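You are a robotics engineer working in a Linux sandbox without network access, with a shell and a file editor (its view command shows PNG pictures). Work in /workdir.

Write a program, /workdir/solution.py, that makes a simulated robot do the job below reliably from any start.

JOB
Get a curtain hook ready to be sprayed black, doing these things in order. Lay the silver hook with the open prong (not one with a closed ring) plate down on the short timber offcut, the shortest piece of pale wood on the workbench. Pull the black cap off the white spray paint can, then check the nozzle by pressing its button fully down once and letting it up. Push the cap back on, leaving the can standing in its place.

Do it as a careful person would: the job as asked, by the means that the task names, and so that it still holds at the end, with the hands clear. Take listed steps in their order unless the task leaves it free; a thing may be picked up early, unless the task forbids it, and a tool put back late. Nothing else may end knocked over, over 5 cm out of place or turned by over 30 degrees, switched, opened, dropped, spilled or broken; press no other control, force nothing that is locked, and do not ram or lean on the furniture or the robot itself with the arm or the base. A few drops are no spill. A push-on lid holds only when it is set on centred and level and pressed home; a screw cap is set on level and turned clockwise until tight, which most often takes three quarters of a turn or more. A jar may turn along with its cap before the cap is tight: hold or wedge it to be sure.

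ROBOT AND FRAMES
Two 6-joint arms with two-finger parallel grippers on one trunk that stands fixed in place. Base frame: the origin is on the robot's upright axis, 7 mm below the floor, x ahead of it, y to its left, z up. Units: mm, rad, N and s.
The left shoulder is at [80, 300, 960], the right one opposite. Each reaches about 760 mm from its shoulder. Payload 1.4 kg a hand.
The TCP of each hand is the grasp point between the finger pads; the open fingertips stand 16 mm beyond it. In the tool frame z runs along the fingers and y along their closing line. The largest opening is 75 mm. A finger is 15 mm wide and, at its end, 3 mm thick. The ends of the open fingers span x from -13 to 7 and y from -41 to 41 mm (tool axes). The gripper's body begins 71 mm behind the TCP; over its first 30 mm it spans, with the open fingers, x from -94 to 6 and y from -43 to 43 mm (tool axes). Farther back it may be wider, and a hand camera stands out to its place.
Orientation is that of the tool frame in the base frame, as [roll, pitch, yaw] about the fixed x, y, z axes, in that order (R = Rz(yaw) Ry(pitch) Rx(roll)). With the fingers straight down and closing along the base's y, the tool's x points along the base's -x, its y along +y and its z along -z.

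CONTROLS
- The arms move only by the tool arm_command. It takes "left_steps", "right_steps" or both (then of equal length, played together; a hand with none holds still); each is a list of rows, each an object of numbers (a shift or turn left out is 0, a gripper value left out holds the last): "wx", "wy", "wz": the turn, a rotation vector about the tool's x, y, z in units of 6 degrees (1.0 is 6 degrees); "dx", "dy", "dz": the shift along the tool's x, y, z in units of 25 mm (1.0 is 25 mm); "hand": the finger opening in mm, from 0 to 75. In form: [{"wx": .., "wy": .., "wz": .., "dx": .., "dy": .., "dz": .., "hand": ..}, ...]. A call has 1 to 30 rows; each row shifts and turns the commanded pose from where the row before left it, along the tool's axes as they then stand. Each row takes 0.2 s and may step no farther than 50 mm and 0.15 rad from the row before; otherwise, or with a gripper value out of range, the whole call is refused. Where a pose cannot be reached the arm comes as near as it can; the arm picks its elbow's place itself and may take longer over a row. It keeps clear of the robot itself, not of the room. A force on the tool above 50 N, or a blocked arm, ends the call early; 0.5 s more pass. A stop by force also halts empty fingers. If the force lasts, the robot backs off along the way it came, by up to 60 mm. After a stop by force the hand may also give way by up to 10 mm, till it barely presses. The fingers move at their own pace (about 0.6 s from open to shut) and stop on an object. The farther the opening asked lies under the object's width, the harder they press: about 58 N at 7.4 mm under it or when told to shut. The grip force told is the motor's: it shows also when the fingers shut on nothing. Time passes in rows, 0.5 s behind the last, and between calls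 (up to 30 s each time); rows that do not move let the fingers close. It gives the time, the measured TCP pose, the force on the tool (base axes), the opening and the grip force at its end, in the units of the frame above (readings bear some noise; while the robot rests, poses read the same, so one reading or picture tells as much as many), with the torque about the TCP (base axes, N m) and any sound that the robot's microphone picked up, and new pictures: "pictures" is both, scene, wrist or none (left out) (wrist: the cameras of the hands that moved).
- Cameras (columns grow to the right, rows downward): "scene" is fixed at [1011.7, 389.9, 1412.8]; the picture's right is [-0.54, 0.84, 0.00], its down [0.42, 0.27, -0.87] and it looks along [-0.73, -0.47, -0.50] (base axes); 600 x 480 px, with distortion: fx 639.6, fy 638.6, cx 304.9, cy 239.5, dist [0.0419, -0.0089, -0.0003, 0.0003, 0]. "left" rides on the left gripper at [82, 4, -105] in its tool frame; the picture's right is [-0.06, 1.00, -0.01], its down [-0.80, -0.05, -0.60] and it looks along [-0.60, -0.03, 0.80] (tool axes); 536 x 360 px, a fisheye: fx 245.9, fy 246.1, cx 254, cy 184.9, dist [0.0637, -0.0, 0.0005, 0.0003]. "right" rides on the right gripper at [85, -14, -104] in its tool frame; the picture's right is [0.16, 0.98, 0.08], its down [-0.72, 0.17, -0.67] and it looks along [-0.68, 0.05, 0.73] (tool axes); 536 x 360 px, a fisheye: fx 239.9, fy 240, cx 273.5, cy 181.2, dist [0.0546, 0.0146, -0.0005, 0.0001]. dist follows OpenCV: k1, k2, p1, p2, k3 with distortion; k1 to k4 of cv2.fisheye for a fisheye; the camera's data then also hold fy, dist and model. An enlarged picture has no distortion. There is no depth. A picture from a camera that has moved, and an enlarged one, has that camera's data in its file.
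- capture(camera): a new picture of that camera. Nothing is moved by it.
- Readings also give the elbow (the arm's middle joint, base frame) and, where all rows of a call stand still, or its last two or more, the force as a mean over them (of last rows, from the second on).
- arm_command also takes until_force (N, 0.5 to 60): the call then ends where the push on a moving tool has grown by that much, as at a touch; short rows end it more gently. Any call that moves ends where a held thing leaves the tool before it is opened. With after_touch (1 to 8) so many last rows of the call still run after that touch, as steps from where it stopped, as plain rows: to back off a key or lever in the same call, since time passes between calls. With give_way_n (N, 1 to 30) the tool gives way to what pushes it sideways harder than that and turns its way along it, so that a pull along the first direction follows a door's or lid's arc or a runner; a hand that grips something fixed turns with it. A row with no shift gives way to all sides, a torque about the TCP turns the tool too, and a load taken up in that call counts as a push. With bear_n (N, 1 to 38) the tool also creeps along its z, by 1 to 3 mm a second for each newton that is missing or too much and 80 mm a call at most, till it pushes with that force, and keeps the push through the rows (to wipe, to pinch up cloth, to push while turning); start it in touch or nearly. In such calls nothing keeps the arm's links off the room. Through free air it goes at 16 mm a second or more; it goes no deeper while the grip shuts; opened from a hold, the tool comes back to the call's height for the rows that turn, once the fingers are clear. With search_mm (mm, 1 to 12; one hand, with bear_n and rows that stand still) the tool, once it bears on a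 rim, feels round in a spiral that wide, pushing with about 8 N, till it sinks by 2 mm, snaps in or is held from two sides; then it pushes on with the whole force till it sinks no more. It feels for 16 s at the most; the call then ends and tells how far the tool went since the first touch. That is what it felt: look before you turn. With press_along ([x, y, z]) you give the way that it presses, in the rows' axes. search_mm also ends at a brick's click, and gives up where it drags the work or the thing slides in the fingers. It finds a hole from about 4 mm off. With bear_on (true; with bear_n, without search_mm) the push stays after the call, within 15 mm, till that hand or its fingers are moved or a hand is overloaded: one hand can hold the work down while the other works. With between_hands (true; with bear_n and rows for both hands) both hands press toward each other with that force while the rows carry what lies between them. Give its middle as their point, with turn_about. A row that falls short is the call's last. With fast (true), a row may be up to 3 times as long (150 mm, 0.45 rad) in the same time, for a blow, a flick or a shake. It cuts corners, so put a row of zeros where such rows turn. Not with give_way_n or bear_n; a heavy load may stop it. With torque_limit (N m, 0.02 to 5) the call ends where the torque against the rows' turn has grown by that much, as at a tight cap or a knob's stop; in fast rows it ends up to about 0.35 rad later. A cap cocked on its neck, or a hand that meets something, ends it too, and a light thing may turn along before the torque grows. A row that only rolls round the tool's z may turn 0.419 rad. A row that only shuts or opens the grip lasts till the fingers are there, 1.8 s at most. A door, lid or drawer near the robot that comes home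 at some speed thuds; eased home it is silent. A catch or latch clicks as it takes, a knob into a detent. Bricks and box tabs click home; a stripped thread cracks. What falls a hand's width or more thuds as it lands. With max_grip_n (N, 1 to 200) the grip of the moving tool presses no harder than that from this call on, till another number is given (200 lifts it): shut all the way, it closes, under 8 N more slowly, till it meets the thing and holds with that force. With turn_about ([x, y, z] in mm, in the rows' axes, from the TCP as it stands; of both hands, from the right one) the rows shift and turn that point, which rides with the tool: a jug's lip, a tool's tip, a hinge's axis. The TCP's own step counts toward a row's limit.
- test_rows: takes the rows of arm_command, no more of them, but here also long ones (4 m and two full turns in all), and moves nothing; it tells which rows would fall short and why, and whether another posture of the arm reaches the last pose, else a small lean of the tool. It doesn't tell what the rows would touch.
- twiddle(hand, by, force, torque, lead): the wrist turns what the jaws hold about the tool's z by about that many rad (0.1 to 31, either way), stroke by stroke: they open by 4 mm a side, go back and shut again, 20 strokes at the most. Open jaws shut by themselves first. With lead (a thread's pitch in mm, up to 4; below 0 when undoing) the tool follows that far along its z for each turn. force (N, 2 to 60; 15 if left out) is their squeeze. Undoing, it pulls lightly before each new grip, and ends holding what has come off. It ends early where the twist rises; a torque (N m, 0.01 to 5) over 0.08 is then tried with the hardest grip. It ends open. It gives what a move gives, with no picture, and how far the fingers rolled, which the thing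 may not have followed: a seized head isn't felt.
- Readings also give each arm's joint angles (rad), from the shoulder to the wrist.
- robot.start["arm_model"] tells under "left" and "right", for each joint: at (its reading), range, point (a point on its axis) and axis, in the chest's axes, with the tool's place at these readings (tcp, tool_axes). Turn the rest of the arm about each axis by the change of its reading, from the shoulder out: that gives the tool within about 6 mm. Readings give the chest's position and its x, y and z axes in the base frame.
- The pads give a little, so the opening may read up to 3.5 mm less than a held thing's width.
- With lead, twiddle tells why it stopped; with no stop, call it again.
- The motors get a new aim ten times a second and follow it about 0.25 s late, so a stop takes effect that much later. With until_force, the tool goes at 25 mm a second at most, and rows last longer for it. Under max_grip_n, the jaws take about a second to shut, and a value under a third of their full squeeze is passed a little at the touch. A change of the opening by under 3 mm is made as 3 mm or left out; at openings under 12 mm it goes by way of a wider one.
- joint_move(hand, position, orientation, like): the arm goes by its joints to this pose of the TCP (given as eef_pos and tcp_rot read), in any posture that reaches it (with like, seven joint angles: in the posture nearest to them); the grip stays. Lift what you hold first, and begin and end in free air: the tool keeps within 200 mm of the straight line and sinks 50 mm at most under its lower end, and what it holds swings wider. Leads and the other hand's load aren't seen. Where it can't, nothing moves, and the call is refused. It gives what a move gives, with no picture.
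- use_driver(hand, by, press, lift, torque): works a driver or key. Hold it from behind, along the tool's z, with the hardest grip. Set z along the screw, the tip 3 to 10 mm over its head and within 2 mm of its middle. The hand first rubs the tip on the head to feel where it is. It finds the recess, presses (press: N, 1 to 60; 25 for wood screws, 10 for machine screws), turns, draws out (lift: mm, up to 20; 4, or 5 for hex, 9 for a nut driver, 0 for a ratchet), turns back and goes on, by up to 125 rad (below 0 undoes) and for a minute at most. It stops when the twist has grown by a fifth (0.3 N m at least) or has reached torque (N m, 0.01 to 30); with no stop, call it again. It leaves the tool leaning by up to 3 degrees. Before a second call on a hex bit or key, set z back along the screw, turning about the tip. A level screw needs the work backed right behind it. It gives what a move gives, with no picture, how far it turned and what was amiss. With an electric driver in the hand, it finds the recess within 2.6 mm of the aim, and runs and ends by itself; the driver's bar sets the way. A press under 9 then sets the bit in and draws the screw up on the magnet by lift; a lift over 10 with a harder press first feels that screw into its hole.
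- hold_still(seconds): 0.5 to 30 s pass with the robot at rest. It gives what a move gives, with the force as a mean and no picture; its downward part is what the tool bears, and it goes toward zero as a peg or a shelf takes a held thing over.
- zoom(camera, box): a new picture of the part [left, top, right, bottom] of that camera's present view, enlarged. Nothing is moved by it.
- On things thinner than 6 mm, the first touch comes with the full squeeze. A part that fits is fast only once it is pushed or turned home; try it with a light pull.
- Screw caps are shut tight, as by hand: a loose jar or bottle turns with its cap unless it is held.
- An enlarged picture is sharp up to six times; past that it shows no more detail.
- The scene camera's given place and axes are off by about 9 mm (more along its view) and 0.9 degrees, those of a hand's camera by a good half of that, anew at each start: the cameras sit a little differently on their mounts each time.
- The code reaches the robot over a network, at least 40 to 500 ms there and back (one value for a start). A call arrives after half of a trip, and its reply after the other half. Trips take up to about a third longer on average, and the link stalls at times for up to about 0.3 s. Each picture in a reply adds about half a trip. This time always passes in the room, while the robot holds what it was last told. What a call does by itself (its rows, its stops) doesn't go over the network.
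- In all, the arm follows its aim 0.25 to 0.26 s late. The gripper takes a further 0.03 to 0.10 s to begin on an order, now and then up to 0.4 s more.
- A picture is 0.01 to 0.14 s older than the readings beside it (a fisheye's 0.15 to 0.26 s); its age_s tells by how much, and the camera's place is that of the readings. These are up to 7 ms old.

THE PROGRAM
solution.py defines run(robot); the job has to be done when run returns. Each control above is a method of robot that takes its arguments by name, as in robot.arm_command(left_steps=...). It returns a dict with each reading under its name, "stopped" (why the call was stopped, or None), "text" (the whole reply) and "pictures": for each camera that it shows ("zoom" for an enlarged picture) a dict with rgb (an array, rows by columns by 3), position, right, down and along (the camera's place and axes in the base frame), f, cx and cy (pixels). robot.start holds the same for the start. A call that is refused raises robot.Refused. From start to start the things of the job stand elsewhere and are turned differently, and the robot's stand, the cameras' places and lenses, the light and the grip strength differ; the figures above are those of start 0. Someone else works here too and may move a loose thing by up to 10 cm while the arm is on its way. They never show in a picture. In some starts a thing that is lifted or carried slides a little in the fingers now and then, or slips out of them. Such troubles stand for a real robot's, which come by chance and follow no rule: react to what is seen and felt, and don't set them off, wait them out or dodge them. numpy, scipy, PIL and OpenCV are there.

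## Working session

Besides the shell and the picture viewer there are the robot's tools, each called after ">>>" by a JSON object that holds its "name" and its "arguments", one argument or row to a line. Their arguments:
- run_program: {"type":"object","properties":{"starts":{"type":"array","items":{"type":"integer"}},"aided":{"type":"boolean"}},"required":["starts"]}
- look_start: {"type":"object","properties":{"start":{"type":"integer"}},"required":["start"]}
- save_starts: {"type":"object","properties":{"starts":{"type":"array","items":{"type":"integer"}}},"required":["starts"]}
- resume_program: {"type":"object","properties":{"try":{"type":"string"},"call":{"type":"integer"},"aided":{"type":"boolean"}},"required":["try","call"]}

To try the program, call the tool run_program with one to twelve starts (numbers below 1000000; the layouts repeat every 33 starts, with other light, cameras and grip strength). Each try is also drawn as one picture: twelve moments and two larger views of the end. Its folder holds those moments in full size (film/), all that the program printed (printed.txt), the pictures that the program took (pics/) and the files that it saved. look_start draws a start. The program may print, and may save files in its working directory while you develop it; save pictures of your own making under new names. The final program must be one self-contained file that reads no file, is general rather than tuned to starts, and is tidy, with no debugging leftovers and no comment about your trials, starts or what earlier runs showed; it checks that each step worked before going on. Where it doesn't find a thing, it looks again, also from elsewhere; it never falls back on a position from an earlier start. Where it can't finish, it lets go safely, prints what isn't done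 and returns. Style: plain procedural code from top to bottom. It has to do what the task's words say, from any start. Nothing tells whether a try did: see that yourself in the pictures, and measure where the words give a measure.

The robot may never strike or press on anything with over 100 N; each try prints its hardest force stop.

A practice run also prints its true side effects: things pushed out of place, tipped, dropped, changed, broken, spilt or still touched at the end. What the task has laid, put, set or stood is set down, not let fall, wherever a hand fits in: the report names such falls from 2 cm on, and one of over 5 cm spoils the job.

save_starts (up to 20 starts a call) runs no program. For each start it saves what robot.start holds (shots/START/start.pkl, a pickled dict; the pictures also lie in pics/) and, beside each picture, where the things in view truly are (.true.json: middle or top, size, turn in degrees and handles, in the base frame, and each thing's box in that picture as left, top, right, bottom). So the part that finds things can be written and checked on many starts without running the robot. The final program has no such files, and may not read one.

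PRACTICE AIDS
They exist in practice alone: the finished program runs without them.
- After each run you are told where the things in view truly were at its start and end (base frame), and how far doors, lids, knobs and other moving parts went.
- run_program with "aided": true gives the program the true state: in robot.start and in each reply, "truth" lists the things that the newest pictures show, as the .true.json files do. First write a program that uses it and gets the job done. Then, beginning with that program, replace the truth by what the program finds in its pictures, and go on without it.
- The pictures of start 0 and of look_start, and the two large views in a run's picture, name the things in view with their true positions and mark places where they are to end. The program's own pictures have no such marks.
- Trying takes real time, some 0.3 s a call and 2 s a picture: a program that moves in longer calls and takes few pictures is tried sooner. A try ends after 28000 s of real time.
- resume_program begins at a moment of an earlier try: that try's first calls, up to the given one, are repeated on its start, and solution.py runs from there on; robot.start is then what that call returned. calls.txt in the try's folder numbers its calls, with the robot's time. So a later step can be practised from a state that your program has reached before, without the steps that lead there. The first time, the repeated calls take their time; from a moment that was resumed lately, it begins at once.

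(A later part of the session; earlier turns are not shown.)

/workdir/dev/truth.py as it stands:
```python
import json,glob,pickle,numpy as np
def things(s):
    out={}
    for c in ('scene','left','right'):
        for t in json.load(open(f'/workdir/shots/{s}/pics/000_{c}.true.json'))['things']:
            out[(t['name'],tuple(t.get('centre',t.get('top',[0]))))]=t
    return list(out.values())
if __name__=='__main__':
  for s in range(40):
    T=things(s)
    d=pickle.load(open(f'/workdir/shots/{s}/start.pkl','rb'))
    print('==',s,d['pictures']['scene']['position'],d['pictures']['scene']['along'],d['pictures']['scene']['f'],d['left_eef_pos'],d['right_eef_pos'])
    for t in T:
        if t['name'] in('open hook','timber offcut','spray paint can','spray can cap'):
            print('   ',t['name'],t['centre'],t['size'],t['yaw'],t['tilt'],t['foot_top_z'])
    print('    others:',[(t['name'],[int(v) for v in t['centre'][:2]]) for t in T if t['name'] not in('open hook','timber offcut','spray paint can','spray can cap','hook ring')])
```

View /workdir/runs/003_start0/film.png

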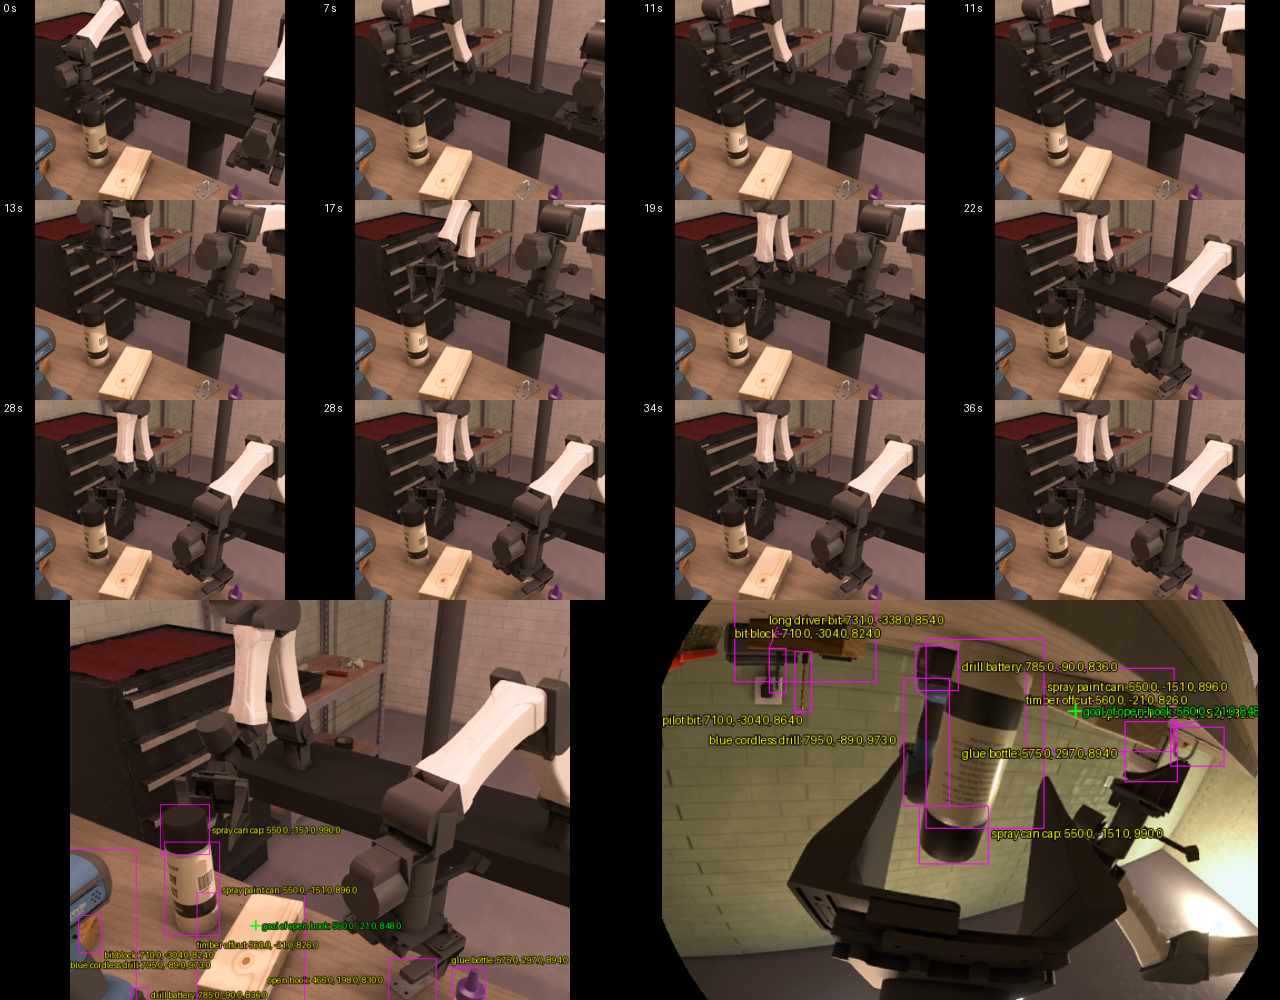

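```bash
cd /workdir; cat > dev/mont.py <<'E'
import sys
from PIL import Image, ImageDraw
def mont(files,out,cols=3,w=536,h=None):
    h=h or w
    rows=(len(files)+cols-1)//cols
    M=Image.new('RGB',(w*cols,h*rows))
    for i,f in enumerate(files):
        im=(Image.open(f) if isinstance(f,str) else Image.fromarray(f)).convert('RGB'); s=min(w/im.width,h/im.height)
        im=im.resize((int(im.width*s),int(im.height*s)),Image.LANCZOS)
        if isinstance(f,str): ImageDraw.Draw(im).text((3,3),f[-32:],fill=(0,255,255))
        M.paste(im,(w*(i%cols),h*(i//cols)))
    M.save(out)
if __name__=='__main__':
    w=sys.argv[2].split('x')
    mont(sys.argv[3:],'/workdir/dev/m.png',int(sys.argv[1]),*map(int,w))
E
cd runs/003_start0/pics; python3 /workdir/dev/mont.py 3 500 001_zoom.png 002_zoom.png 010_left.png 011_zoom.png 012_right.png 014_zoom.png 017_zoom.png 018_left.png 019_zoom.png
```

```text
(no output)
```

View /workdir/dev/m.png

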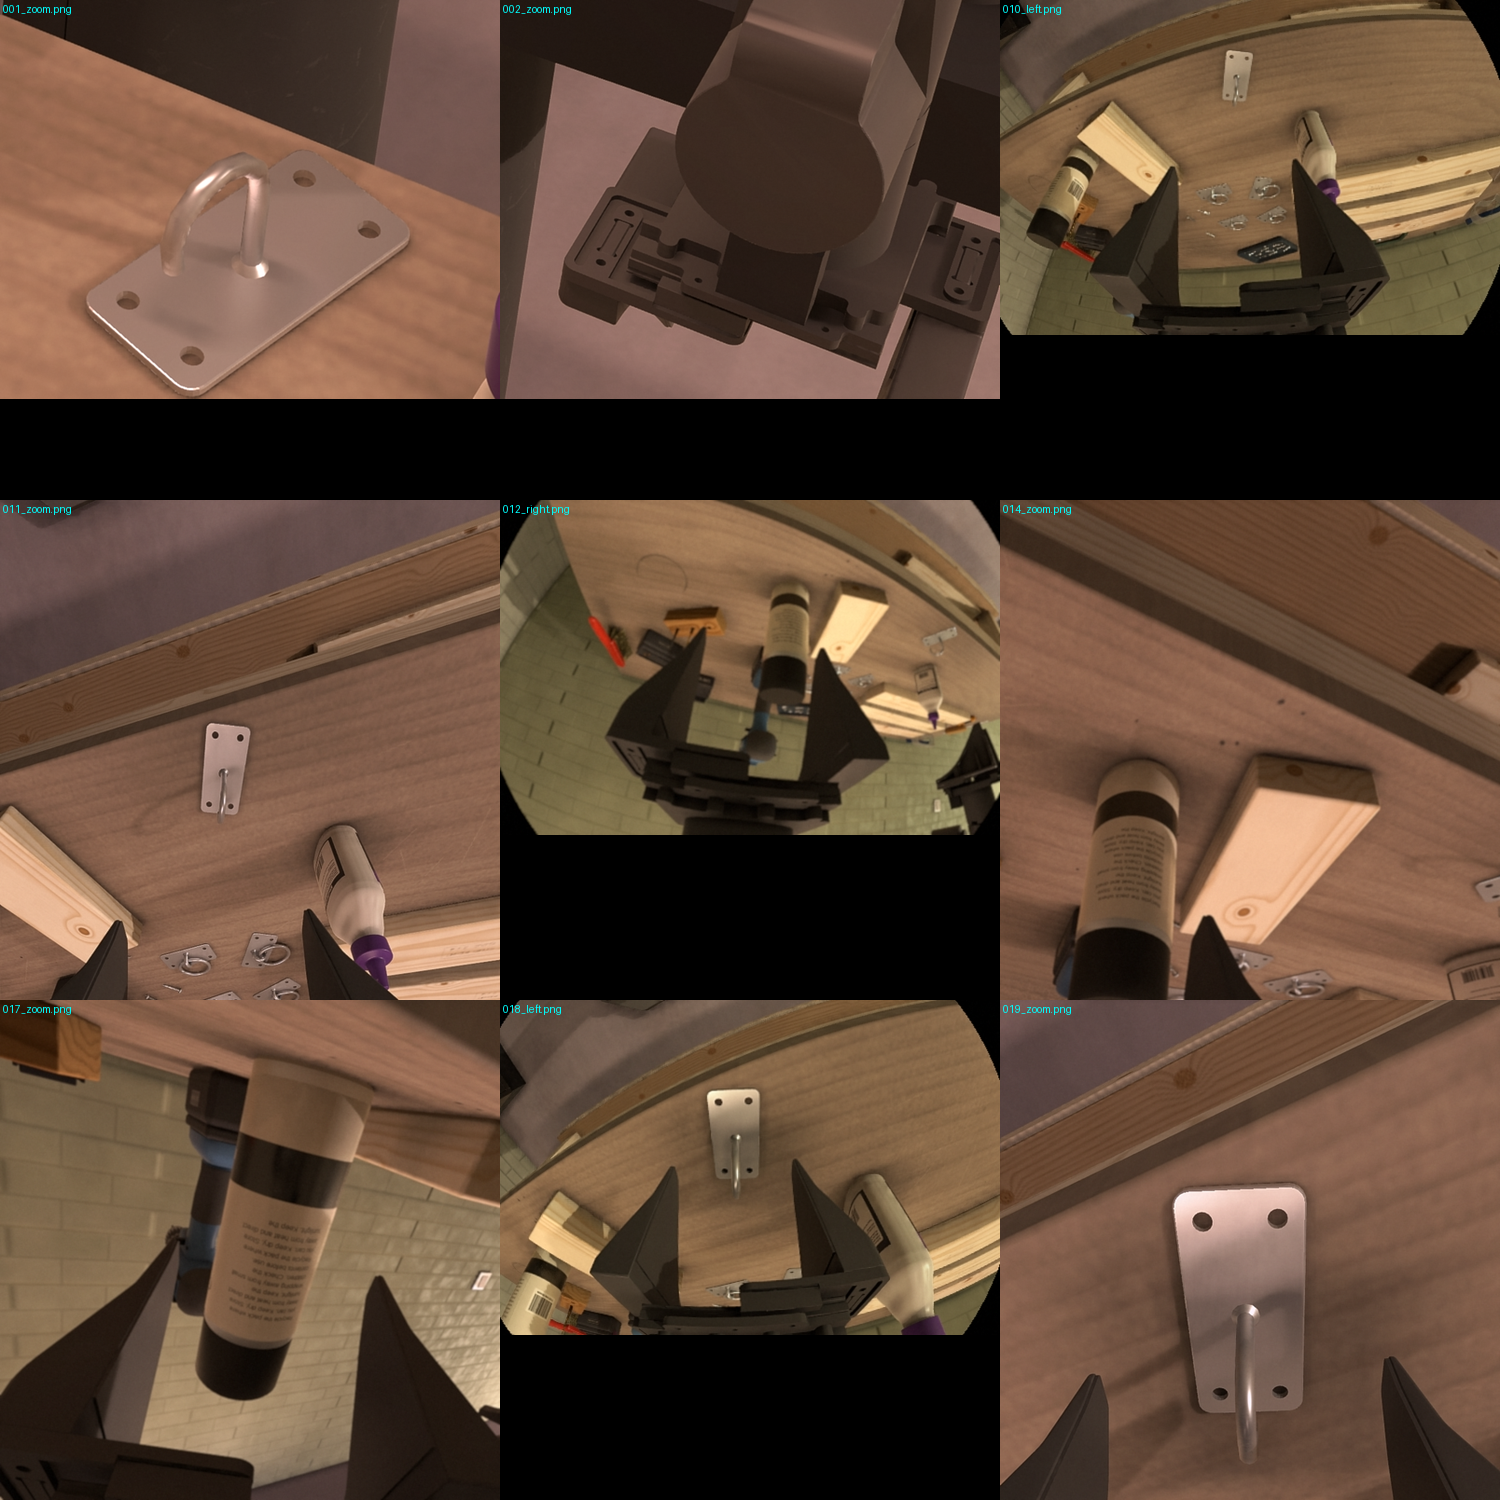

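```bash
cd /workdir; cat > dev/truecam.py <<'E'
import numpy as np, json, pickle, itertools
from scipy.spatial.transform import Rotation as Rot
from scipy.optimize import least_squares
def camR(p): 
    R=np.c_[p['right'],p['down'],p['along']]; u,_,v=np.linalg.svd(R); return u@v
def projc(p,X):
    fy=p.get('fy',p['f'])
    if p.get('model')=='fisheye':
        r=np.hypot(X[...,0],X[...,1])+1e-9; t=np.arctan2(r,X[...,2]); k=p['dist']
        s=t*(1+k[0]*t**2+k[1]*t**4+k[2]*t**6+k[3]*t**8)/r
        return np.stack([p['cx']+p['f']*X[...,0]*s,p['cy']+fy*X[...,1]*s],-1)
    x=X[...,0]/X[...,2];y=X[...,1]/X[...,2]
    if 'dist' in p:
        k=p['dist'];r2=x*x+y*y;s=1+k[0]*r2+k[1]*r2*r2
        x,y=x*s+2*k[2]*x*y+k[3]*(r2+2*x*x),y*s+k[2]*(r2+2*y*y)+2*k[3]*x*y
    return np.stack([p['cx']+p['f']*x,p['cy']+fy*y],-1)
def corners(t):
    c=np.array(list(itertools.product([-.5,.5],repeat=3)))*t['size']
    ce=np.array(t['centre']); 
    return c@Rot.from_euler('z',t['yaw'],degrees=True).as_matrix().T+ce
def truecam(p,things):
    T=[t for t in things if 'box' in t and t.get('tilt',1)==0 and 'size' in t]
    if len(T)<3: return None
    C=np.array([corners(t) for t in T]);B=np.array([t['box'] for t in T])
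    R0=camR(p);p0=np.array(p['position'])
    def res(x):
        R=Rot.from_rotvec(x[3:]).as_matrix()@R0
        uv=projc(p,(C-p0-x[:3])@R)
        return (np.c_[uv.min(1),uv.max(1)]-B).ravel()
    s=least_squares(res,np.zeros(6),loss='soft_l1',x_scale=[1,1,1,.003,.003,.003])
    s=least_squares(res,s.x,loss='cauchy',f_scale=.7,x_scale=[1,1,1,.003,.003,.003])
    return s.x[:3],s.x[3:],np.median(abs(s.fun)),len(T)
if __name__=='__main__':
    np.set_printoptions(precision=1,suppress=True,linewidth=200)
    for s in range(12):
        d=pickle.load(open(f'shots/{s}/start.pkl','rb'))
        o=[]
        for c in('scene','left','right'):
            r=truecam(d['pictures'][c],json.load(open(f'shots/{s}/pics/000_{c}.true.json'))['things'])
            if r:o+= [c,r[0],np.degrees(r[1]),round(r[2],2),r[3]]
        print(s,*o)
    for r in pickle.load(open('runs/003_start0/log.pkl','rb')):
        if r.get('pictures'): print(list(r['pictures']), r['truth'][0])
E
python3 dev/truecam.py; python3 - <<'E'
import sys; sys.path.insert(0,'/workdir/dev')
from truth import things
for s in (0,33,1,34):
    print(s,sorted((t['name'],t['centre'],t.get('size')) for t in things(s) if t['name'] in('glue bottle','bit block','drill battery','blue cordless drill')))
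print({t['name']:t.get('size') for s in range(40) for t in things(s)})
E
```

```text
0 scene [-31.3  26.   54.2] [ 0.6 -1.9  2.7] 7.3 6 left [-15.5  -7.   34.4] [1.2 2.4 2.1] 4.44 9 right [-11.7 -25.8  11.2] [ 0.2 -0.1  3.8] 6.3 9
1 scene [72.  25.7 68.8] [-3.2  3.9  0.8] 2.69 9 left [-16.8  -6.7  -6.9] [ 2.8 -7.4  1.6] 3.58 10 right [-21.8 -17.  -17.5] [ 0.2 -4.5  0.7] 2.17 10
2 scene [ 95.7 -39.6 -16.6] [ 2.1  5.  -1.8] 5.0 8 left [  1.4 -26.5   6.4] [-0.2  1.8  1.5] 2.83 7 right [ -4.5 -16.   15.3] [1.9 3.2 0.9] 2.97 7
3 scene [ -4.3 -24.5  49.7] [-1.4  0.5  0.3] 3.46 12 left [-19.2 -12.6  35. ] [ 4.8  0.7 -1.1] 6.87 10 right [-10.6  -4.   14.2] [-0.6 -0.  -1.8] 7.19 8
4 scene [-38.4 -63.   62.3] [ 3.2 -4.3 -0.7] 7.9 8 left [ 8.8 -7.8 41. ] [1.4 3.8 2.5] 3.28 9 right [  6.5 -11.9  25.4] [0.7 3.5 0.2] 2.98 8
5 scene [ 76.6 -40.5  43.6] [-1.3  4.4 -0.3] 5.36 6 left [-48.9 -27.   91. ] [ 7.5 -1.2  7.4] 3.59 7 right [2.1 0.4 2.7] [-0.8  2.3  0.9] 0.74 6
6 scene [ 35.6 -40.2  51.6] [ 2.6 -0.8 -1.6] 4.55 8 left [-31.3 -11.   17.7] [ 6.3 -3.1 -4.8] 5.55 9 right [-13.6   9.3  17.5] [-0.4  0.1 -2.3] 4.2 9
7 scene [38.5 17.8 52.2] [-0.6  3.4 -0.8] 1.7 11 left [ -8.2 -17.4  25. ] [-1.6  2.8  2.5] 7.0 9 right [ 10.4 -21.6 -26.3] [ 1.5 -2.2  4.8] 4.19 10
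8 scene [118.4 -28.1  96.7] [ 3.6  4.6 -3.4] 6.29 7 left [-6.8  5.4 28.4] [-0.9  2.4 -1.5] 3.34 10 right [-22.8  -8.4  21. ] [ 1.1 -2.2 -2.2] 4.05 10
9 scene [ 86.3 -22.1  50. ] [ 1.8  7.9 -0.2] 3.25 11 left [  1.2 -14.3  64.8] [ 4.1  5.  -2.3] 2.8 9 right [  4.6 -11.6   3.9] [1.2 0.4 0.7] 2.21 9
10 scene [-39.7 -17.3  81.4] [1.5 0.8 1. ] 2.52 10 left [-15.5  -1.5  32.1] [ 4.1 -0.3 -5.2] 4.24 11 right [-38.6 -37.5 -15.5] [ 5.2 -2.   2.4] 8.69 5
11 scene [ 64.    3.4 106.3] [-4.1  2.4  1.7] 3.56 8 left [-10.2  -7.9   6.8] [ 2.9 -1.7  1.1] 3.53 10 right [ 9.1 -8.6 29.3] [0.4 1.4 3.8] 4.14 7
['zoom'] {'name': 'open hook', 'centre': [466.0, 198.0, 830.0], 'size': [80.0, 37.0, 46.0], 'yaw': -19.0, 'tilt': 0, 'foot_top_z': [807.0, 853.0]}
['zoom'] {'name': 'open hook', 'centre': [466.0, 198.0, 830.0], 'size': [80.0, 37.0, 46.0], 'yaw': -19.0, 'tilt': 0, 'foot_top_z': [807.0, 853.0]}
['scene', 'left'] {'name': 'open hook', 'centre': [466.0, 198.0, 830.0], 'size': [80.0, 37.0, 46.0], 'yaw': -19.0, 'tilt': 0, 'foot_top_z': [807.0, 853.0]}
['zoom'] {'name': 'open hook', 'centre': [466.0, 198.0, 830.0], 'size': [80.0, 37.0, 46.0], 'yaw': -19.0, 'tilt': 0, 'foot_top_z': [807.0, 853.0]}
['scene', 'right'] {'name': 'open hook', 'centre': [466.0, 198.0, 830.0], 'size': [80.0, 37.0, 46.0], 'yaw': -19.0, 'tilt': 0, 'foot_top_z': [807.0, 853.0]}
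['zoom'] {'name': 'open hook', 'centre': [466.0, 198.0, 830.0], 'size': [80.0, 37.0, 46.0], 'yaw': -19.0, 'tilt': 0, 'foot_top_z': [807.0, 853.0]}
['zoom'] {'name': 'open hook', 'centre': [466.0, 198.0, 830.0], 'size': [80.0, 37.0, 46.0], 'yaw': -19.0, 'tilt': 0, 'foot_top_z': [807.0, 853.0]}
['scene', 'right'] {'name': 'open hook', 'centre': [466.0, 198.0, 830.0], 'size': [80.0, 37.0, 46.0], 'yaw': -19.0, 'tilt': 0, 'foot_top_z': [807.0, 853.0]}
['scene', 'right'] {'name': 'open hook', 'centre': [466.0, 198.0, 830.0], 'size': [80.0, 37.0, 46.0], 'yaw': -19.0, 'tilt': 0, 'foot_top_z': [807.0, 853.0]}
['zoom'] {'name': 'open hook', 'centre': [466.0, 198.0, 830.0], 'size': [80.0, 37.0, 46.0], 'yaw': -19.0, 'tilt': 0, 'foot_top_z': [807.0, 853.0]}
['scene', 'left'] {'name': 'open hook', 'centre': [466.0, 198.0, 830.0], 'size': [80.0, 37.0, 46.0], 'yaw': -19.0, 'tilt': 0, 'foot_top_z': [807.0, 853.0]}
['zoom'] {'name': 'open hook', 'centre': [466.0, 198.0, 830.0], 'size': [80.0, 37.0, 46.0], 'yaw': -19.0, 'tilt': 0, 'foot_top_z': [807.0, 853.0]}
0 [('bit block', [710.0, -304.0, 824.0], [130.0, 60.0, 34.0]), ('drill battery', [785.0, -90.0, 836.0], [74.0, 60.0, 118.0]), ('glue bottle', [575.0, 297.0, 894.0], [66.0, 42.0, 175.0])]
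33 [('bit block', [710.0, -304.0, 824.0], [130.0, 60.0, 34.0]), ('drill battery', [785.0, -90.0, 836.0], [74.0, 60.0, 118.0]), ('glue bottle', [575.0, 297.0, 894.0], [66.0, 42.0, 175.0])]
1 [('bit block', [795.0, -183.0, 810.0], [130.0, 60.0, 34.0]), ('drill battery', [785.0, -355.0, 823.0], [74.0, 60.0, 118.0]), ('glue bottle', [566.0, -390.0, 881.0], [66.0, 42.0, 175.0])]
34 [('bit block', [795.0, -183.0, 810.0], [130.0, 60.0, 34.0]), ('drill battery', [785.0, -355.0, 823.0], [74.0, 60.0, 118.0]), ('glue bottle', [566.0, -390.0, 881.0], [66.0, 42.0, 175.0])]
{'open hook': [80.0, 37.0, 46.0], 'timber offcut': [200.0, 89.0, 38.0], 'spray paint can': [66.0, 66.0, 179.0], 'glue bottle': [66.0, 42.0, 175.0], 'spray can cap': [69.0, 67.0, 42.0], 'pilot bit': [7.0, 6.0, 95.0], 'bit block': [130.0, 60.0, 34.0], 'long driver bit': [7.0, 6.0, 75.0], 'ring hook': [80.0, 37.0, 21.0], 'hook ring': None, 'two-by-four': [600.0, 89.0, 38.0], 'drill battery': [74.0, 60.0, 118.0], 'wood screw': [9.0, 9.0, 35.0], 'blue cordless drill': [74.0, 212.0, 135.0], 'blue drill direction switch': None, 'blue drill lamp switch': None, 'blue drill trigger': None}
```

```bash
cd /workdir; python3 - <<'E'
import sys; sys.path.insert(0,'/workdir/dev')
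import truecam as tc, numpy as np, itertools, pickle, json
old=tc.corners
def aabb(t):
    c=old(t) if 'spray' not in t['name'] else old(dict(t,yaw=0))
    return np.array(list(itertools.product(*zip(c.min(0),c.max(0)))))
np.set_printoptions(precision=1,suppress=True,linewidth=200)
d=pickle.load(open(f'shots/3/start.pkl','rb'))
for c in ('scene','left'):
  p=d['pictures'][c]
  for t in json.load(open(f'shots/3/pics/000_{c}.true.json'))['things']:
    if 'box' in t and 'size' in t:
        o=[]
        for f in(old,aabb):
            uv=tc.projc(p,(f(t)-p['position'])@tc.camR(p)); o.append(np.r_[uv.min(0),uv.max(0)]-t['box'])
        print(c,t['name'],t['box'],*o)
E
```

```text
scene open hook [345, 224, 388, 266] [-2.7 -3.9  2.1 16.9] [-5.4 -4.4  7.  17.6]
scene timber offcut [302, 261, 453, 349] [-2.  15.3 -0.6 16.2] [-2.5 15.1  3.3 16.5]
scene spray paint can [379, 337, 445, 421] [ -4.9 -15.3   1.5  20. ] [ -6.1 -13.8   5.4  18.5]
scene glue bottle [391, 107, 436, 198] [-5.5  3.1 12.6 20.7] [-7.4  2.8 16.  21.1]
scene spray can cap [388, 297, 451, 367] [-4.6 12.4  0.8 19. ] [-6.4 14.   4.7 17.2]
scene ring hook [471, 187, 523, 218] [-2.9  8.5  1.9 18.7] [-6.4  7.4  6.6 19.9]
scene pilot bit [587, 407, 611, 435] [-9.1 18.  -0.2 26.3] [-10.3  17.8   1.2  26.5]
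scene bit block [527, 390, 626, 482] [-4.2 18.4 19.2 23.5] [-13.3  15.2  34.1  27.5]
scene ring hook [502, 218, 546, 260] [-2.8  9.7  2.9 18.6] [-10.5   9.2  12.8  19.1]
scene wood screw [496, 285, 504, 304] [-5.4 16.5 -1.8 16.2] [-6.6 16.3 -0.6 16.4]
scene long driver bit [619, 438, 626, 448] [-9.4  8.1 13.2 27.2] [-10.7   7.9  14.7  27.4]
scene wood screw [525, 292, 544, 311] [ 0.3 19.  -3.7 19.6] [-0.3 18.9 -3.  19.7]
scene ring hook [541, 169, 576, 208] [-2.4 10.3  2.8 18.9] [-12.1   9.9  14.7  19.4]
scene two-by-four [393, -14, 528, 170] [-1.5 -7.8 -0.7 17.8] [-2.1 -8.4  0.9 18.9]
left open hook [146, 158, 206, 206] [-18.9  -7.1   7.2  17.4] [-34.3 -18.4  16.   21.7]
left timber offcut [27, 120, 170, 263] [-12.3  -5.7  -1.   -9.5] [-19.7 -13.2   3.3  -9.4]
left spray paint can [-17, 196, 100, 330] [-19.3  -4.2 -20.   -7.4] [-17.7  -6.2 -19.8  -8. ]
left glue bottle [274, 194, 326, 284] [-20.4  -7.8  10.   79. ] [-26.8 -11.5  12.6  80.2]
left spray can cap [-14, 285, 52, 357] [-33.3  -6.2 -20.  -15.9] [-31.5  -4.9 -20.6 -16.2]
left pilot bit [97, 287, 122, 324] [ -8.9 -13.1 -15.5  -9.3] [ -9.9 -13.2 -14.5  -9.2]
left bit block [93, 262, 138, 303] [-12.1  -6.8 -14.9  -6.2] [-29.6  -7.3   4.2  -4.6]
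left ring hook [246, 268, 271, 284] [-33.   -6.6 -10.    4.7] [-38.8  -9.   -6.9   5.9]
left long driver bit [108, 294, 125, 319] [-11.6 -13.7 -14.7  -8.1] [-12.6 -13.7 -13.8  -7.9]
left two-by-four [327, 161, 574, 265] [-10.5   2.8  31.3  24.5] [-13.2   2.1  33.7  25.3]
```

```bash
cd /workdir; cat > dev/kin.py <<'E'
import numpy as np
from scipy.spatial.transform import Rotation as Rot
J6=[0,1,3,4,5,6]
def rot(v): return Rot.from_rotvec(v).as_matrix()
def logr(R): return Rot.from_matrix(R).as_rotvec()
def model(start,h):
    m=start['arm_model'][h]; c=np.array(start['chest position'])
    ax=np.array(m['axis'])[J6]; ax/=np.linalg.norm(ax,axis=1)[:,None]
    return dict(at=np.array(m['at'])[J6],range=np.array(m['range'])[J6],point=np.array(m['point'])[J6]+c,axis=ax,tcp=np.array(m['tcp'])+c,axes=rot(logr(np.array(m['tool_axes']).T)))
def fk(m,q):
    R=np.eye(3);t=np.zeros(3);A=[];P=[]
    for a,p,d in zip(m['axis'],m['point'],q-m['at']):
        A.append(R@a);P.append(R@p+t)
        r=rot(a*d); t=t+R@(p-r@p); R=R@r
    p=R@m['tcp']+t; A=np.array(A);P=np.array(P)
    return p,R@m['axes'],np.r_[np.cross(A,p-P).T,A.T],P
def ik(m,p,R,q):
    q=np.array(q,float);W=np.array([1,1,1,200,200,200.])
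    for i in range(60):
        a,B,J,_=fk(m,q); e=np.r_[p-a,logr(R@B.T)]*W
        if np.linalg.norm(e)<.01:break
        J=J*W[:,None]; d=np.linalg.solve(J.T@J+4*np.eye(6),J.T@e); q=np.clip(q+d/max(1,abs(d).max()/.3),*m['range'].T)
    return q,np.linalg.norm(e)
def pose(r,h): return np.array(r[h+'_eef_pos'],float), Rot.from_euler('xyz',r[h+'_tcp_rot']).as_matrix()
def aim(heading,dip,roll=0):
    h,d=np.radians(heading),np.radians(dip)
    z=np.array([np.cos(h)*np.cos(d),np.sin(h)*np.cos(d),-np.sin(d)])
    y=np.array([-np.sin(h),np.cos(h),0])
    return np.c_[np.cross(y,z),y,z]@rot([0,0,np.radians(roll)])
E
python3 - <<'E'
import sys; sys.path.insert(0,'/workdir/dev')
from kin import *
import pickle
np.set_printoptions(precision=2,suppress=True,linewidth=200)
s=pickle.load(open('shots/0/start.pkl','rb'))
for r in pickle.load(open('runs/003_start0/log.pkl','rb'))[7:19]:
    if 't' in r:
        o=[]
        for h in('left','right'):
            m=model(s,h);p,R,_,_=fk(m,np.array(r[h+'_joint angles'])[J6]);a,B=pose(r,h)
            o+=[p-a,np.degrees(logr(R@B.T))]
        print(*o)
E
```

```text
[ 0.03  0.04 -0.41] [-0.03  0.02  0.15] [ 0.36 -0.09  0.34] [ 0.01 -0.15 -0.03]
[-0.16 -0.58  0.  ] [-0.04  0.02 -0.08] [0.25 0.13 0.34] [-0.04 -0.03  0.02]
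[-0.45 -0.5  -0.56] [-0.01  0.13 -0.08] [-0.5   0.32  0.28] [0.05 0.03 0.02]
[-0.16 -0.58 -0.1 ] [-0.04  0.02 -0.08] [-0.51  0.11 -0.75] [ 0.05  0.1  -0.02]
[-0.16 -0.58 -0.1 ] [-0.04  0.02 -0.08] [-0.21 -0.41 -0.69] [-0.    0.13 -0.08]
[ 0.05  0.42 -0.02] [0.05 0.02 0.09] [-0.21 -0.41 -0.69] [-0.    0.13 -0.08]
[ 0.1   0.26 -0.51] [ 0.05  0.02 -0.02] [-0.21 -0.41 -0.69] [-0.    0.13 -0.08]
```

>>> {"name": "save_starts", "arguments": {
  "starts": [1000,5003,77777,123456,500001,999999]
}}

```text
shots/1000: start.pkl, pics/000_scene.true.json, pics/000_right.true.json, pics/000_left.true.json
shots/5003: start.pkl, pics/000_scene.true.json, pics/000_right.true.json, pics/000_left.true.json
shots/77777: start.pkl, pics/000_scene.true.json, pics/000_right.true.json, pics/000_left.true.json
shots/123456: start.pkl, pics/000_scene.true.json, pics/000_right.true.json, pics/000_left.true.json
shots/500001: start.pkl, pics/000_scene.true.json, pics/000_right.true.json, pics/000_left.true.json
shots/999999: start.pkl, pics/000_scene.true.json, pics/000_right.true.json, pics/000_left.true.json
```

```bash
cd /workdir; python3 - <<'E'
import sys; sys.path.insert(0,'/workdir/dev')
from truth import things
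for s in (1000, 5003, 77777, 123456, 500001, 999999):
    print(s,s%33,sorted((t['name'][:9],t['centre'],t.get('size')) for t in things(s) if t['name'] in('glue bottle','open hook','spray paint can','timber offcut')))
E
cat > dev/probe2.py <<'E'
import pickle
LOG=[]
def rows(p0,R0,p1,R1,step=30,turn=.12):
    w=logr(R0.T@R1)
    n=int(max(1,np.ceil(np.linalg.norm(p1-p0)/step),np.ceil(np.linalg.norm(w)/turn)))
    out=[];R=R0
    for i in range(n):
        d=R.T@(p1-p0)/n/25; v=np.degrees(w/n)/6
        out.append(dict(dx=d[0],dy=d[1],dz=d[2],wx=v[0],wy=v[1],wz=v[2]))
        R=R@rot(w/n)
    return [{k:float(v) for k,v in o.items()} for o in out]
def run(robot):
    np.set_printoptions(precision=1,suppress=True,linewidth=200)
    s=robot.start
    M={h:model(s,h) for h in('left','right')}
    cmd={h:pose(s,h) for h in M}; Q={h:M[h]['at'] for h in M}
    def go(h,p,R,pictures='none',hand=None,step=30,**k):
        p=np.array(p,float)
        q,e=ik(M[h],p,R,Q[h])
        if e>.5 or (abs(q[:,None]-M[h]['range'])<.05).any(): print('unreachable',h,p); return
        Q[h]=q
        st=rows(*cmd[h],p,R,step)+[{},{}]
        if hand is not None: st[0]['hand']=hand
        r=robot.arm_command(**{h+'_steps':st},pictures=pictures,**k)
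        cmd[h]=(p,R); a,B=pose(r,h); qm,_=ik(M[h],a,B,q)
        print(h,r['t'],p,'err',a-p,'dq',(qm-q)*1000,r['stopped'],r[h+'_contact_force'],r.get(h+'_mean force'),r[h+'_moment'])
        r['cmd']=(h,p,R,q,qm);LOG.append(r); return r
    def zoom(c,b):
        r=robot.zoom(camera=c,box=b);r['cam']=c;LOG.append(r)
    rng=np.random.default_rng(1)
    for h,sg in(('left',1),('right',-1)):
        go(h,[380,sg*300,1000],aim(0,85))
        go(h,[380,sg*330,1100],aim(0,65))
    for h,sg in(('left',1),('right',-1)):
        for i in range(16):
            y=rng.uniform(80,380)
            go(h,[rng.uniform(350,450),sg*y,rng.uniform(1080,1140)],aim(sg*((y-300)/7+rng.uniform(-25,15)),rng.uniform(42,72),rng.uniform(-25,25)),'wrist')
        go(h,[380,sg*330,1100],aim(0,65),'wrist')
    h='right'
    for dip,x in((88,450),(50,530)):
        go(h,[x,-330,960],aim(0,dip),hand=0)
        for z in [850,830,820,810,800,790,780,770,760,750,760,770,780,790,800,810,830,960]:
            r=go(h,[x,-330,z],aim(0,dip),step=10)
            if r['stopped']: print(r['text']); break
    pickle.dump(LOG,open('log.pkl','wb'))
E
cat dev/kin.py dev/probe2.py > solution.py
```

```text
1000 10 [('glue bott', [519.0, 412.0, 883.0], [66.0, 42.0, 175.0]), ('open hook', [396.0, 292.0, 819.0], [80.0, 37.0, 46.0]), ('spray pai', [431.0, -124.0, 885.0], [66.0, 66.0, 179.0]), ('timber of', [477.0, 151.0, 815.0], [200.0, 89.0, 38.0])]
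5003 20 [('glue bott', [556.0, -120.0, 887.0], [66.0, 42.0, 175.0]), ('open hook', [513.0, 267.0, 823.0], [80.0, 37.0, 46.0]), ('spray pai', [413.0, -103.0, 889.0], [66.0, 66.0, 179.0]), ('timber of', [498.0, 43.0, 818.0], [200.0, 89.0, 38.0])]
77777 29 [('glue bott', [555.0, -328.0, 890.0], [66.0, 42.0, 175.0]), ('open hook', [457.0, 189.0, 826.0], [80.0, 37.0, 46.0]), ('spray pai', [504.0, -106.0, 892.0], [66.0, 66.0, 179.0]), ('timber of', [583.0, 44.0, 821.0], [200.0, 89.0, 38.0])]
123456 3 [('glue bott', [553.0, 278.0, 879.0], [66.0, 42.0, 175.0]), ('open hook', [469.0, 161.0, 815.0], [80.0, 37.0, 46.0]), ('spray pai', [493.0, -97.0, 881.0], [66.0, 66.0, 179.0]), ('timber of', [470.0, 40.0, 811.0], [200.0, 89.0, 38.0])]
500001 18 [('glue bott', [561.0, -358.0, 893.0], [66.0, 42.0, 175.0]), ('open hook', [551.0, 229.0, 829.0], [80.0, 37.0, 46.0]), ('spray pai', [441.0, -105.0, 895.0], [66.0, 66.0, 179.0]), ('timber of', [533.0, 91.0, 825.0], [200.0, 89.0, 38.0])]
999999 0 [('glue bott', [575.0, 297.0, 894.0], [66.0, 42.0, 175.0]), ('open hook', [466.0, 198.0, 830.0], [80.0, 37.0, 46.0]), ('spray pai', [550.0, -151.0, 896.0], [66.0, 66.0, 179.0]), ('timber of', [560.0, -21.0, 826.0], [200.0, 89.0, 38.0])]
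```

>>> {"name": "run_program", "arguments": {
  "starts": [4],
  "aided": true
}}

```text
start 4: the program ran to its end; ended at 157 s after 71 calls; force stops 0; side effects: none; picture: runs/005_start4/film.png
truly, at the start (base frame, mm): open hook middle [435.0, 253.0, 830.0], turned -168.0 degrees; timber offcut middle [470.0, 54.0, 826.0], turned -157.0 degrees; spray paint can middle [525.0, -185.0, 896.0], turned -39.0 degrees; spray can cap middle [525.0, -185.0, 990.0], turned -39.0 degrees; ring hook middle [638.0, 205.0, 817.0], turned -94.0 degrees; long driver bit middle [676.0, -277.0, 854.0], turned -134.0 degrees; hook ring middle [661.0, 203.0, 813.0], turned to -7.0 degrees (shut -7.0, open 187.0); drill battery middle [687.0, -393.0, 837.0], turned -77.0 degrees; pilot bit middle [704.0, -248.0, 864.0], turned -134.0 degrees; bit block middle [704.0, -248.0, 824.0], turned -134.0 degrees; ring hook middle [649.0, 105.0, 817.0], turned -102.0 degrees; hook ring middle [671.0, 100.0, 813.0], turned to -7.0 degrees (shut -7.0, open 187.0); ring hook middle [742.0, 224.0, 817.0], turned -91.0 degrees; two-by-four middle [635.0, 576.0, 826.0], turned -87.0 degrees; wood screw middle [611.0, 10.0, 810.0], turned 8.0 degrees; drill battery middle [693.0, -77.0, 837.0], turned -82.0 degrees
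truly, at the end (base frame, mm): open hook middle [435.0, 253.0, 830.0], turned -168.0 degrees; timber offcut middle [470.0, 54.0, 826.0], turned -157.0 degrees; spray paint can middle [525.0, -185.0, 896.0], turned -39.0 degrees; spray can cap middle [525.0, -185.0, 990.0], turned -39.0 degrees; long driver bit middle [676.0, -277.0, 854.0], turned -134.0 degrees; drill battery middle [687.0, -393.0, 837.0], turned -77.0 degrees; pilot bit middle [704.0, -248.0, 864.0], turned -134.0 degrees; bit block middle [704.0, -248.0, 824.0], turned -134.0 degrees; blue cordless drill middle [704.0, -75.0, 974.0], turned -82.0 degrees; blue drill direction switch middle [719.0, -78.0, 1004.0], slid to 5.0 (shut -5.0, open 5.0); drill battery middle [693.0, -77.0, 837.0], turned -82.0 degrees; blue drill trigger middle [740.0, -70.0, 982.0], slid to -0.0 (shut 0.0, open 9.0); blue drill speed switch middle [711.0, -74.0, 1083.0], slid to 0.0 (shut 0.0, open 13.0); hand brush middle [785.0, -519.0, 846.0], turned 4.0 degrees; wood screw middle [611.0, 10.0, 810.0], turned 8.0 degrees; blue drill clutch collar middle [785.0, -63.0, 1047.0], turned to 120.0 degrees (shut 0.0, open 300.0)
truly, parts that move: hook ring turns from -7 (shut) to 187 (open) degrees: -7 at the start, -7 to -7 on the way, -7 at the end; hook ring turns from -7 (shut) to 187 (open) degrees: -7 at the start, -7 to -7 on the way, -7 at the end; blue drill direction switch slides from -5 (shut) to 5 (open) mm: 5 at the start, 5 to 5 on the way, 5 at the end; blue drill lamp switch slides from 0 (shut) to 13 (open) mm: 0 at the start, 0 to 0 on the way, 0 at the end; hook ring turns from -7 (shut) to 187 (open) degrees: -7 at the start, -7 to -7 on the way, -7 at the end; blue drill trigger slides from 0 (shut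) to 9 (open) mm: -0 at the start, -0 to -0 on the way, -0 at the end; blue drill speed switch slides from 0 (shut) to 13 (open) mm: 0 at the start, 0 to 0 on the way, 0 at the end; blue drill clutch collar turns from 0 (shut) to 300 (open) degrees: 120 at the start, 120 to 120 on the way, 120 at the end
1  5.2] dq [ 0.8 -7.1 -9.9  9.7  7.7 -0.3] None [-0.8, 0.2, 1.9] [-0.62, 0.43, 2.06] [-0.03, 0.04, 0.01]
right 132.7 [ 530. -330.  810.] err [ 3.6 -1.1  7.2] dq [  0.9 -10.9 -10.9   9.5   7.4   0. ] None [0.0, 0.2, 1.9] [0.59, 0.02, 2.49] [-0.03, 0.05, 0.0]
right 134.2 [ 530. -330.  800.] err [ 3.8 -0.7 16.5] dq [  2.2 -35.6 -13.8  32.    8.7  -0.2] None [-5.1, 0.4, 9.6] [-5.42, 0.09, 10.24] [-0.04, -0.08, -0.01]
right 135.8 [ 530. -330.  790.] err [ 3.9 -0.7 26. ] dq [  2.2 -61.  -18.6  60.2   8.6  -0.1] None [-9.3, 0.1, 15.4] [-8.8, 0.73, 16.05] [-0.02, -0.1, 0.02]
right 137.3 [ 530. -330.  780.] err [ 3.9 -1.1 35.2] dq [  1.  -88.  -16.6  79.2   7.4  -0.7] None [-14.3, 0.6, 21.5] [-13.99, 0.63, 21.86] [-0.02, -0.1, 0.03]
right 138.7 [ 530. -330.  770.] err [ 4.  -1.1 44.7] dq [   1.8 -115.   -19.4  107.9    9.9   -0. ] None [-20.2, 0.9, 27.2] [-19.57, 1.11, 27.43] [-0.04, -0.17, 0.02]
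right 140.3 [ 530. -330.  760.] err [ 2.6 -1.2 50. ] dq [   1.  -134.7  -16.7  129.9    9.     0.6] None [-22.9, 1.0, 32.8] [-22.08, 1.31, 32.21] [-0.05, -0.18, 0.06]
right 141.8 [ 530. -330.  750.] err [ 2.6 -1.4 59.5] dq [   0.4 -163.7  -15.1  155.4    8.5    0.3] None [-28.5, 1.8, 38.4] [-28.33, 2.17, 38.16] [-0.1, -0.2, -0.01]
right 143.3 [ 530. -330.  760.] err [ 2.5 -1.1 50. ] dq [   0.8 -135.5  -13.9  126.1    7.4   -1. ] None [-22.3, 1.9, 32.0] [-24.0, 2.07, 32.26] [-0.15, 0.01, -0.03]
right 144.9 [ 530. -330.  770.] err [ 4.  -0.8 44.7] dq [   2.4 -116.8  -12.4   96.6    9.9    0.7] None [-20.7, 0.6, 28.2] [-20.0, 1.5, 27.43] [-0.12, 0.1, 0.01]
right 146.4 [ 530. -330.  780.] err [ 3.7 -1.6 35.4] dq [  0.7 -91.2  -7.6  66.3  10.2   0.9] None [-15.7, 1.9, 21.5] [-17.09, 1.07, 21.2] [-0.01, 0.08, -0.01]
right 147.9 [ 530. -330.  790.] err [ 3.7 -1.3 25.9] dq [  1.1 -65.2  -2.4  35.1   9.1  -0.3] None [-13.4, 2.0, 14.2] [-13.37, 1.27, 14.65] [-0.04, 0.06, -0.02]
right 149.4 [ 530. -330.  800.] err [ 3.7 -0.9 16.5] dq [  1.3 -39.3  -0.4  11.3   7.5  -0.3] None [-8.1, 0.2, 7.5] [-8.67, 0.83, 8.08] [-0.09, 0.06, -0.03]
right 150.9 [ 530. -330.  810.] err [ 3.6 -0.9  6.9] dq [  1.4 -14.4   4.9 -15.9   7.7  -0.4] None [-3.4, -0.1, 2.0] [-3.98, 0.36, 0.41] [-0.05, -0.05, 0.02]
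right 152.7 [ 530. -330.  830.] err [-4.6 -0.7 -9.5] dq [ 0.4 15.8  9.  -4.   7.3 -0.4] None [-0.7, 0.7, -2.3] [0.34, 0.23, -3.4] [-0.04, -0.04, 0.0]
right 156.7 [ 530. -330.  960.] err [-1.1 -0.4 -8.9] dq [ 2.  12.3 12.3 -9.9  9.   1.2] None [-0.3, -0.6, -2.2] [-0.92, 0.2, -2.87] [0.01, -0.1, 0.03]
```

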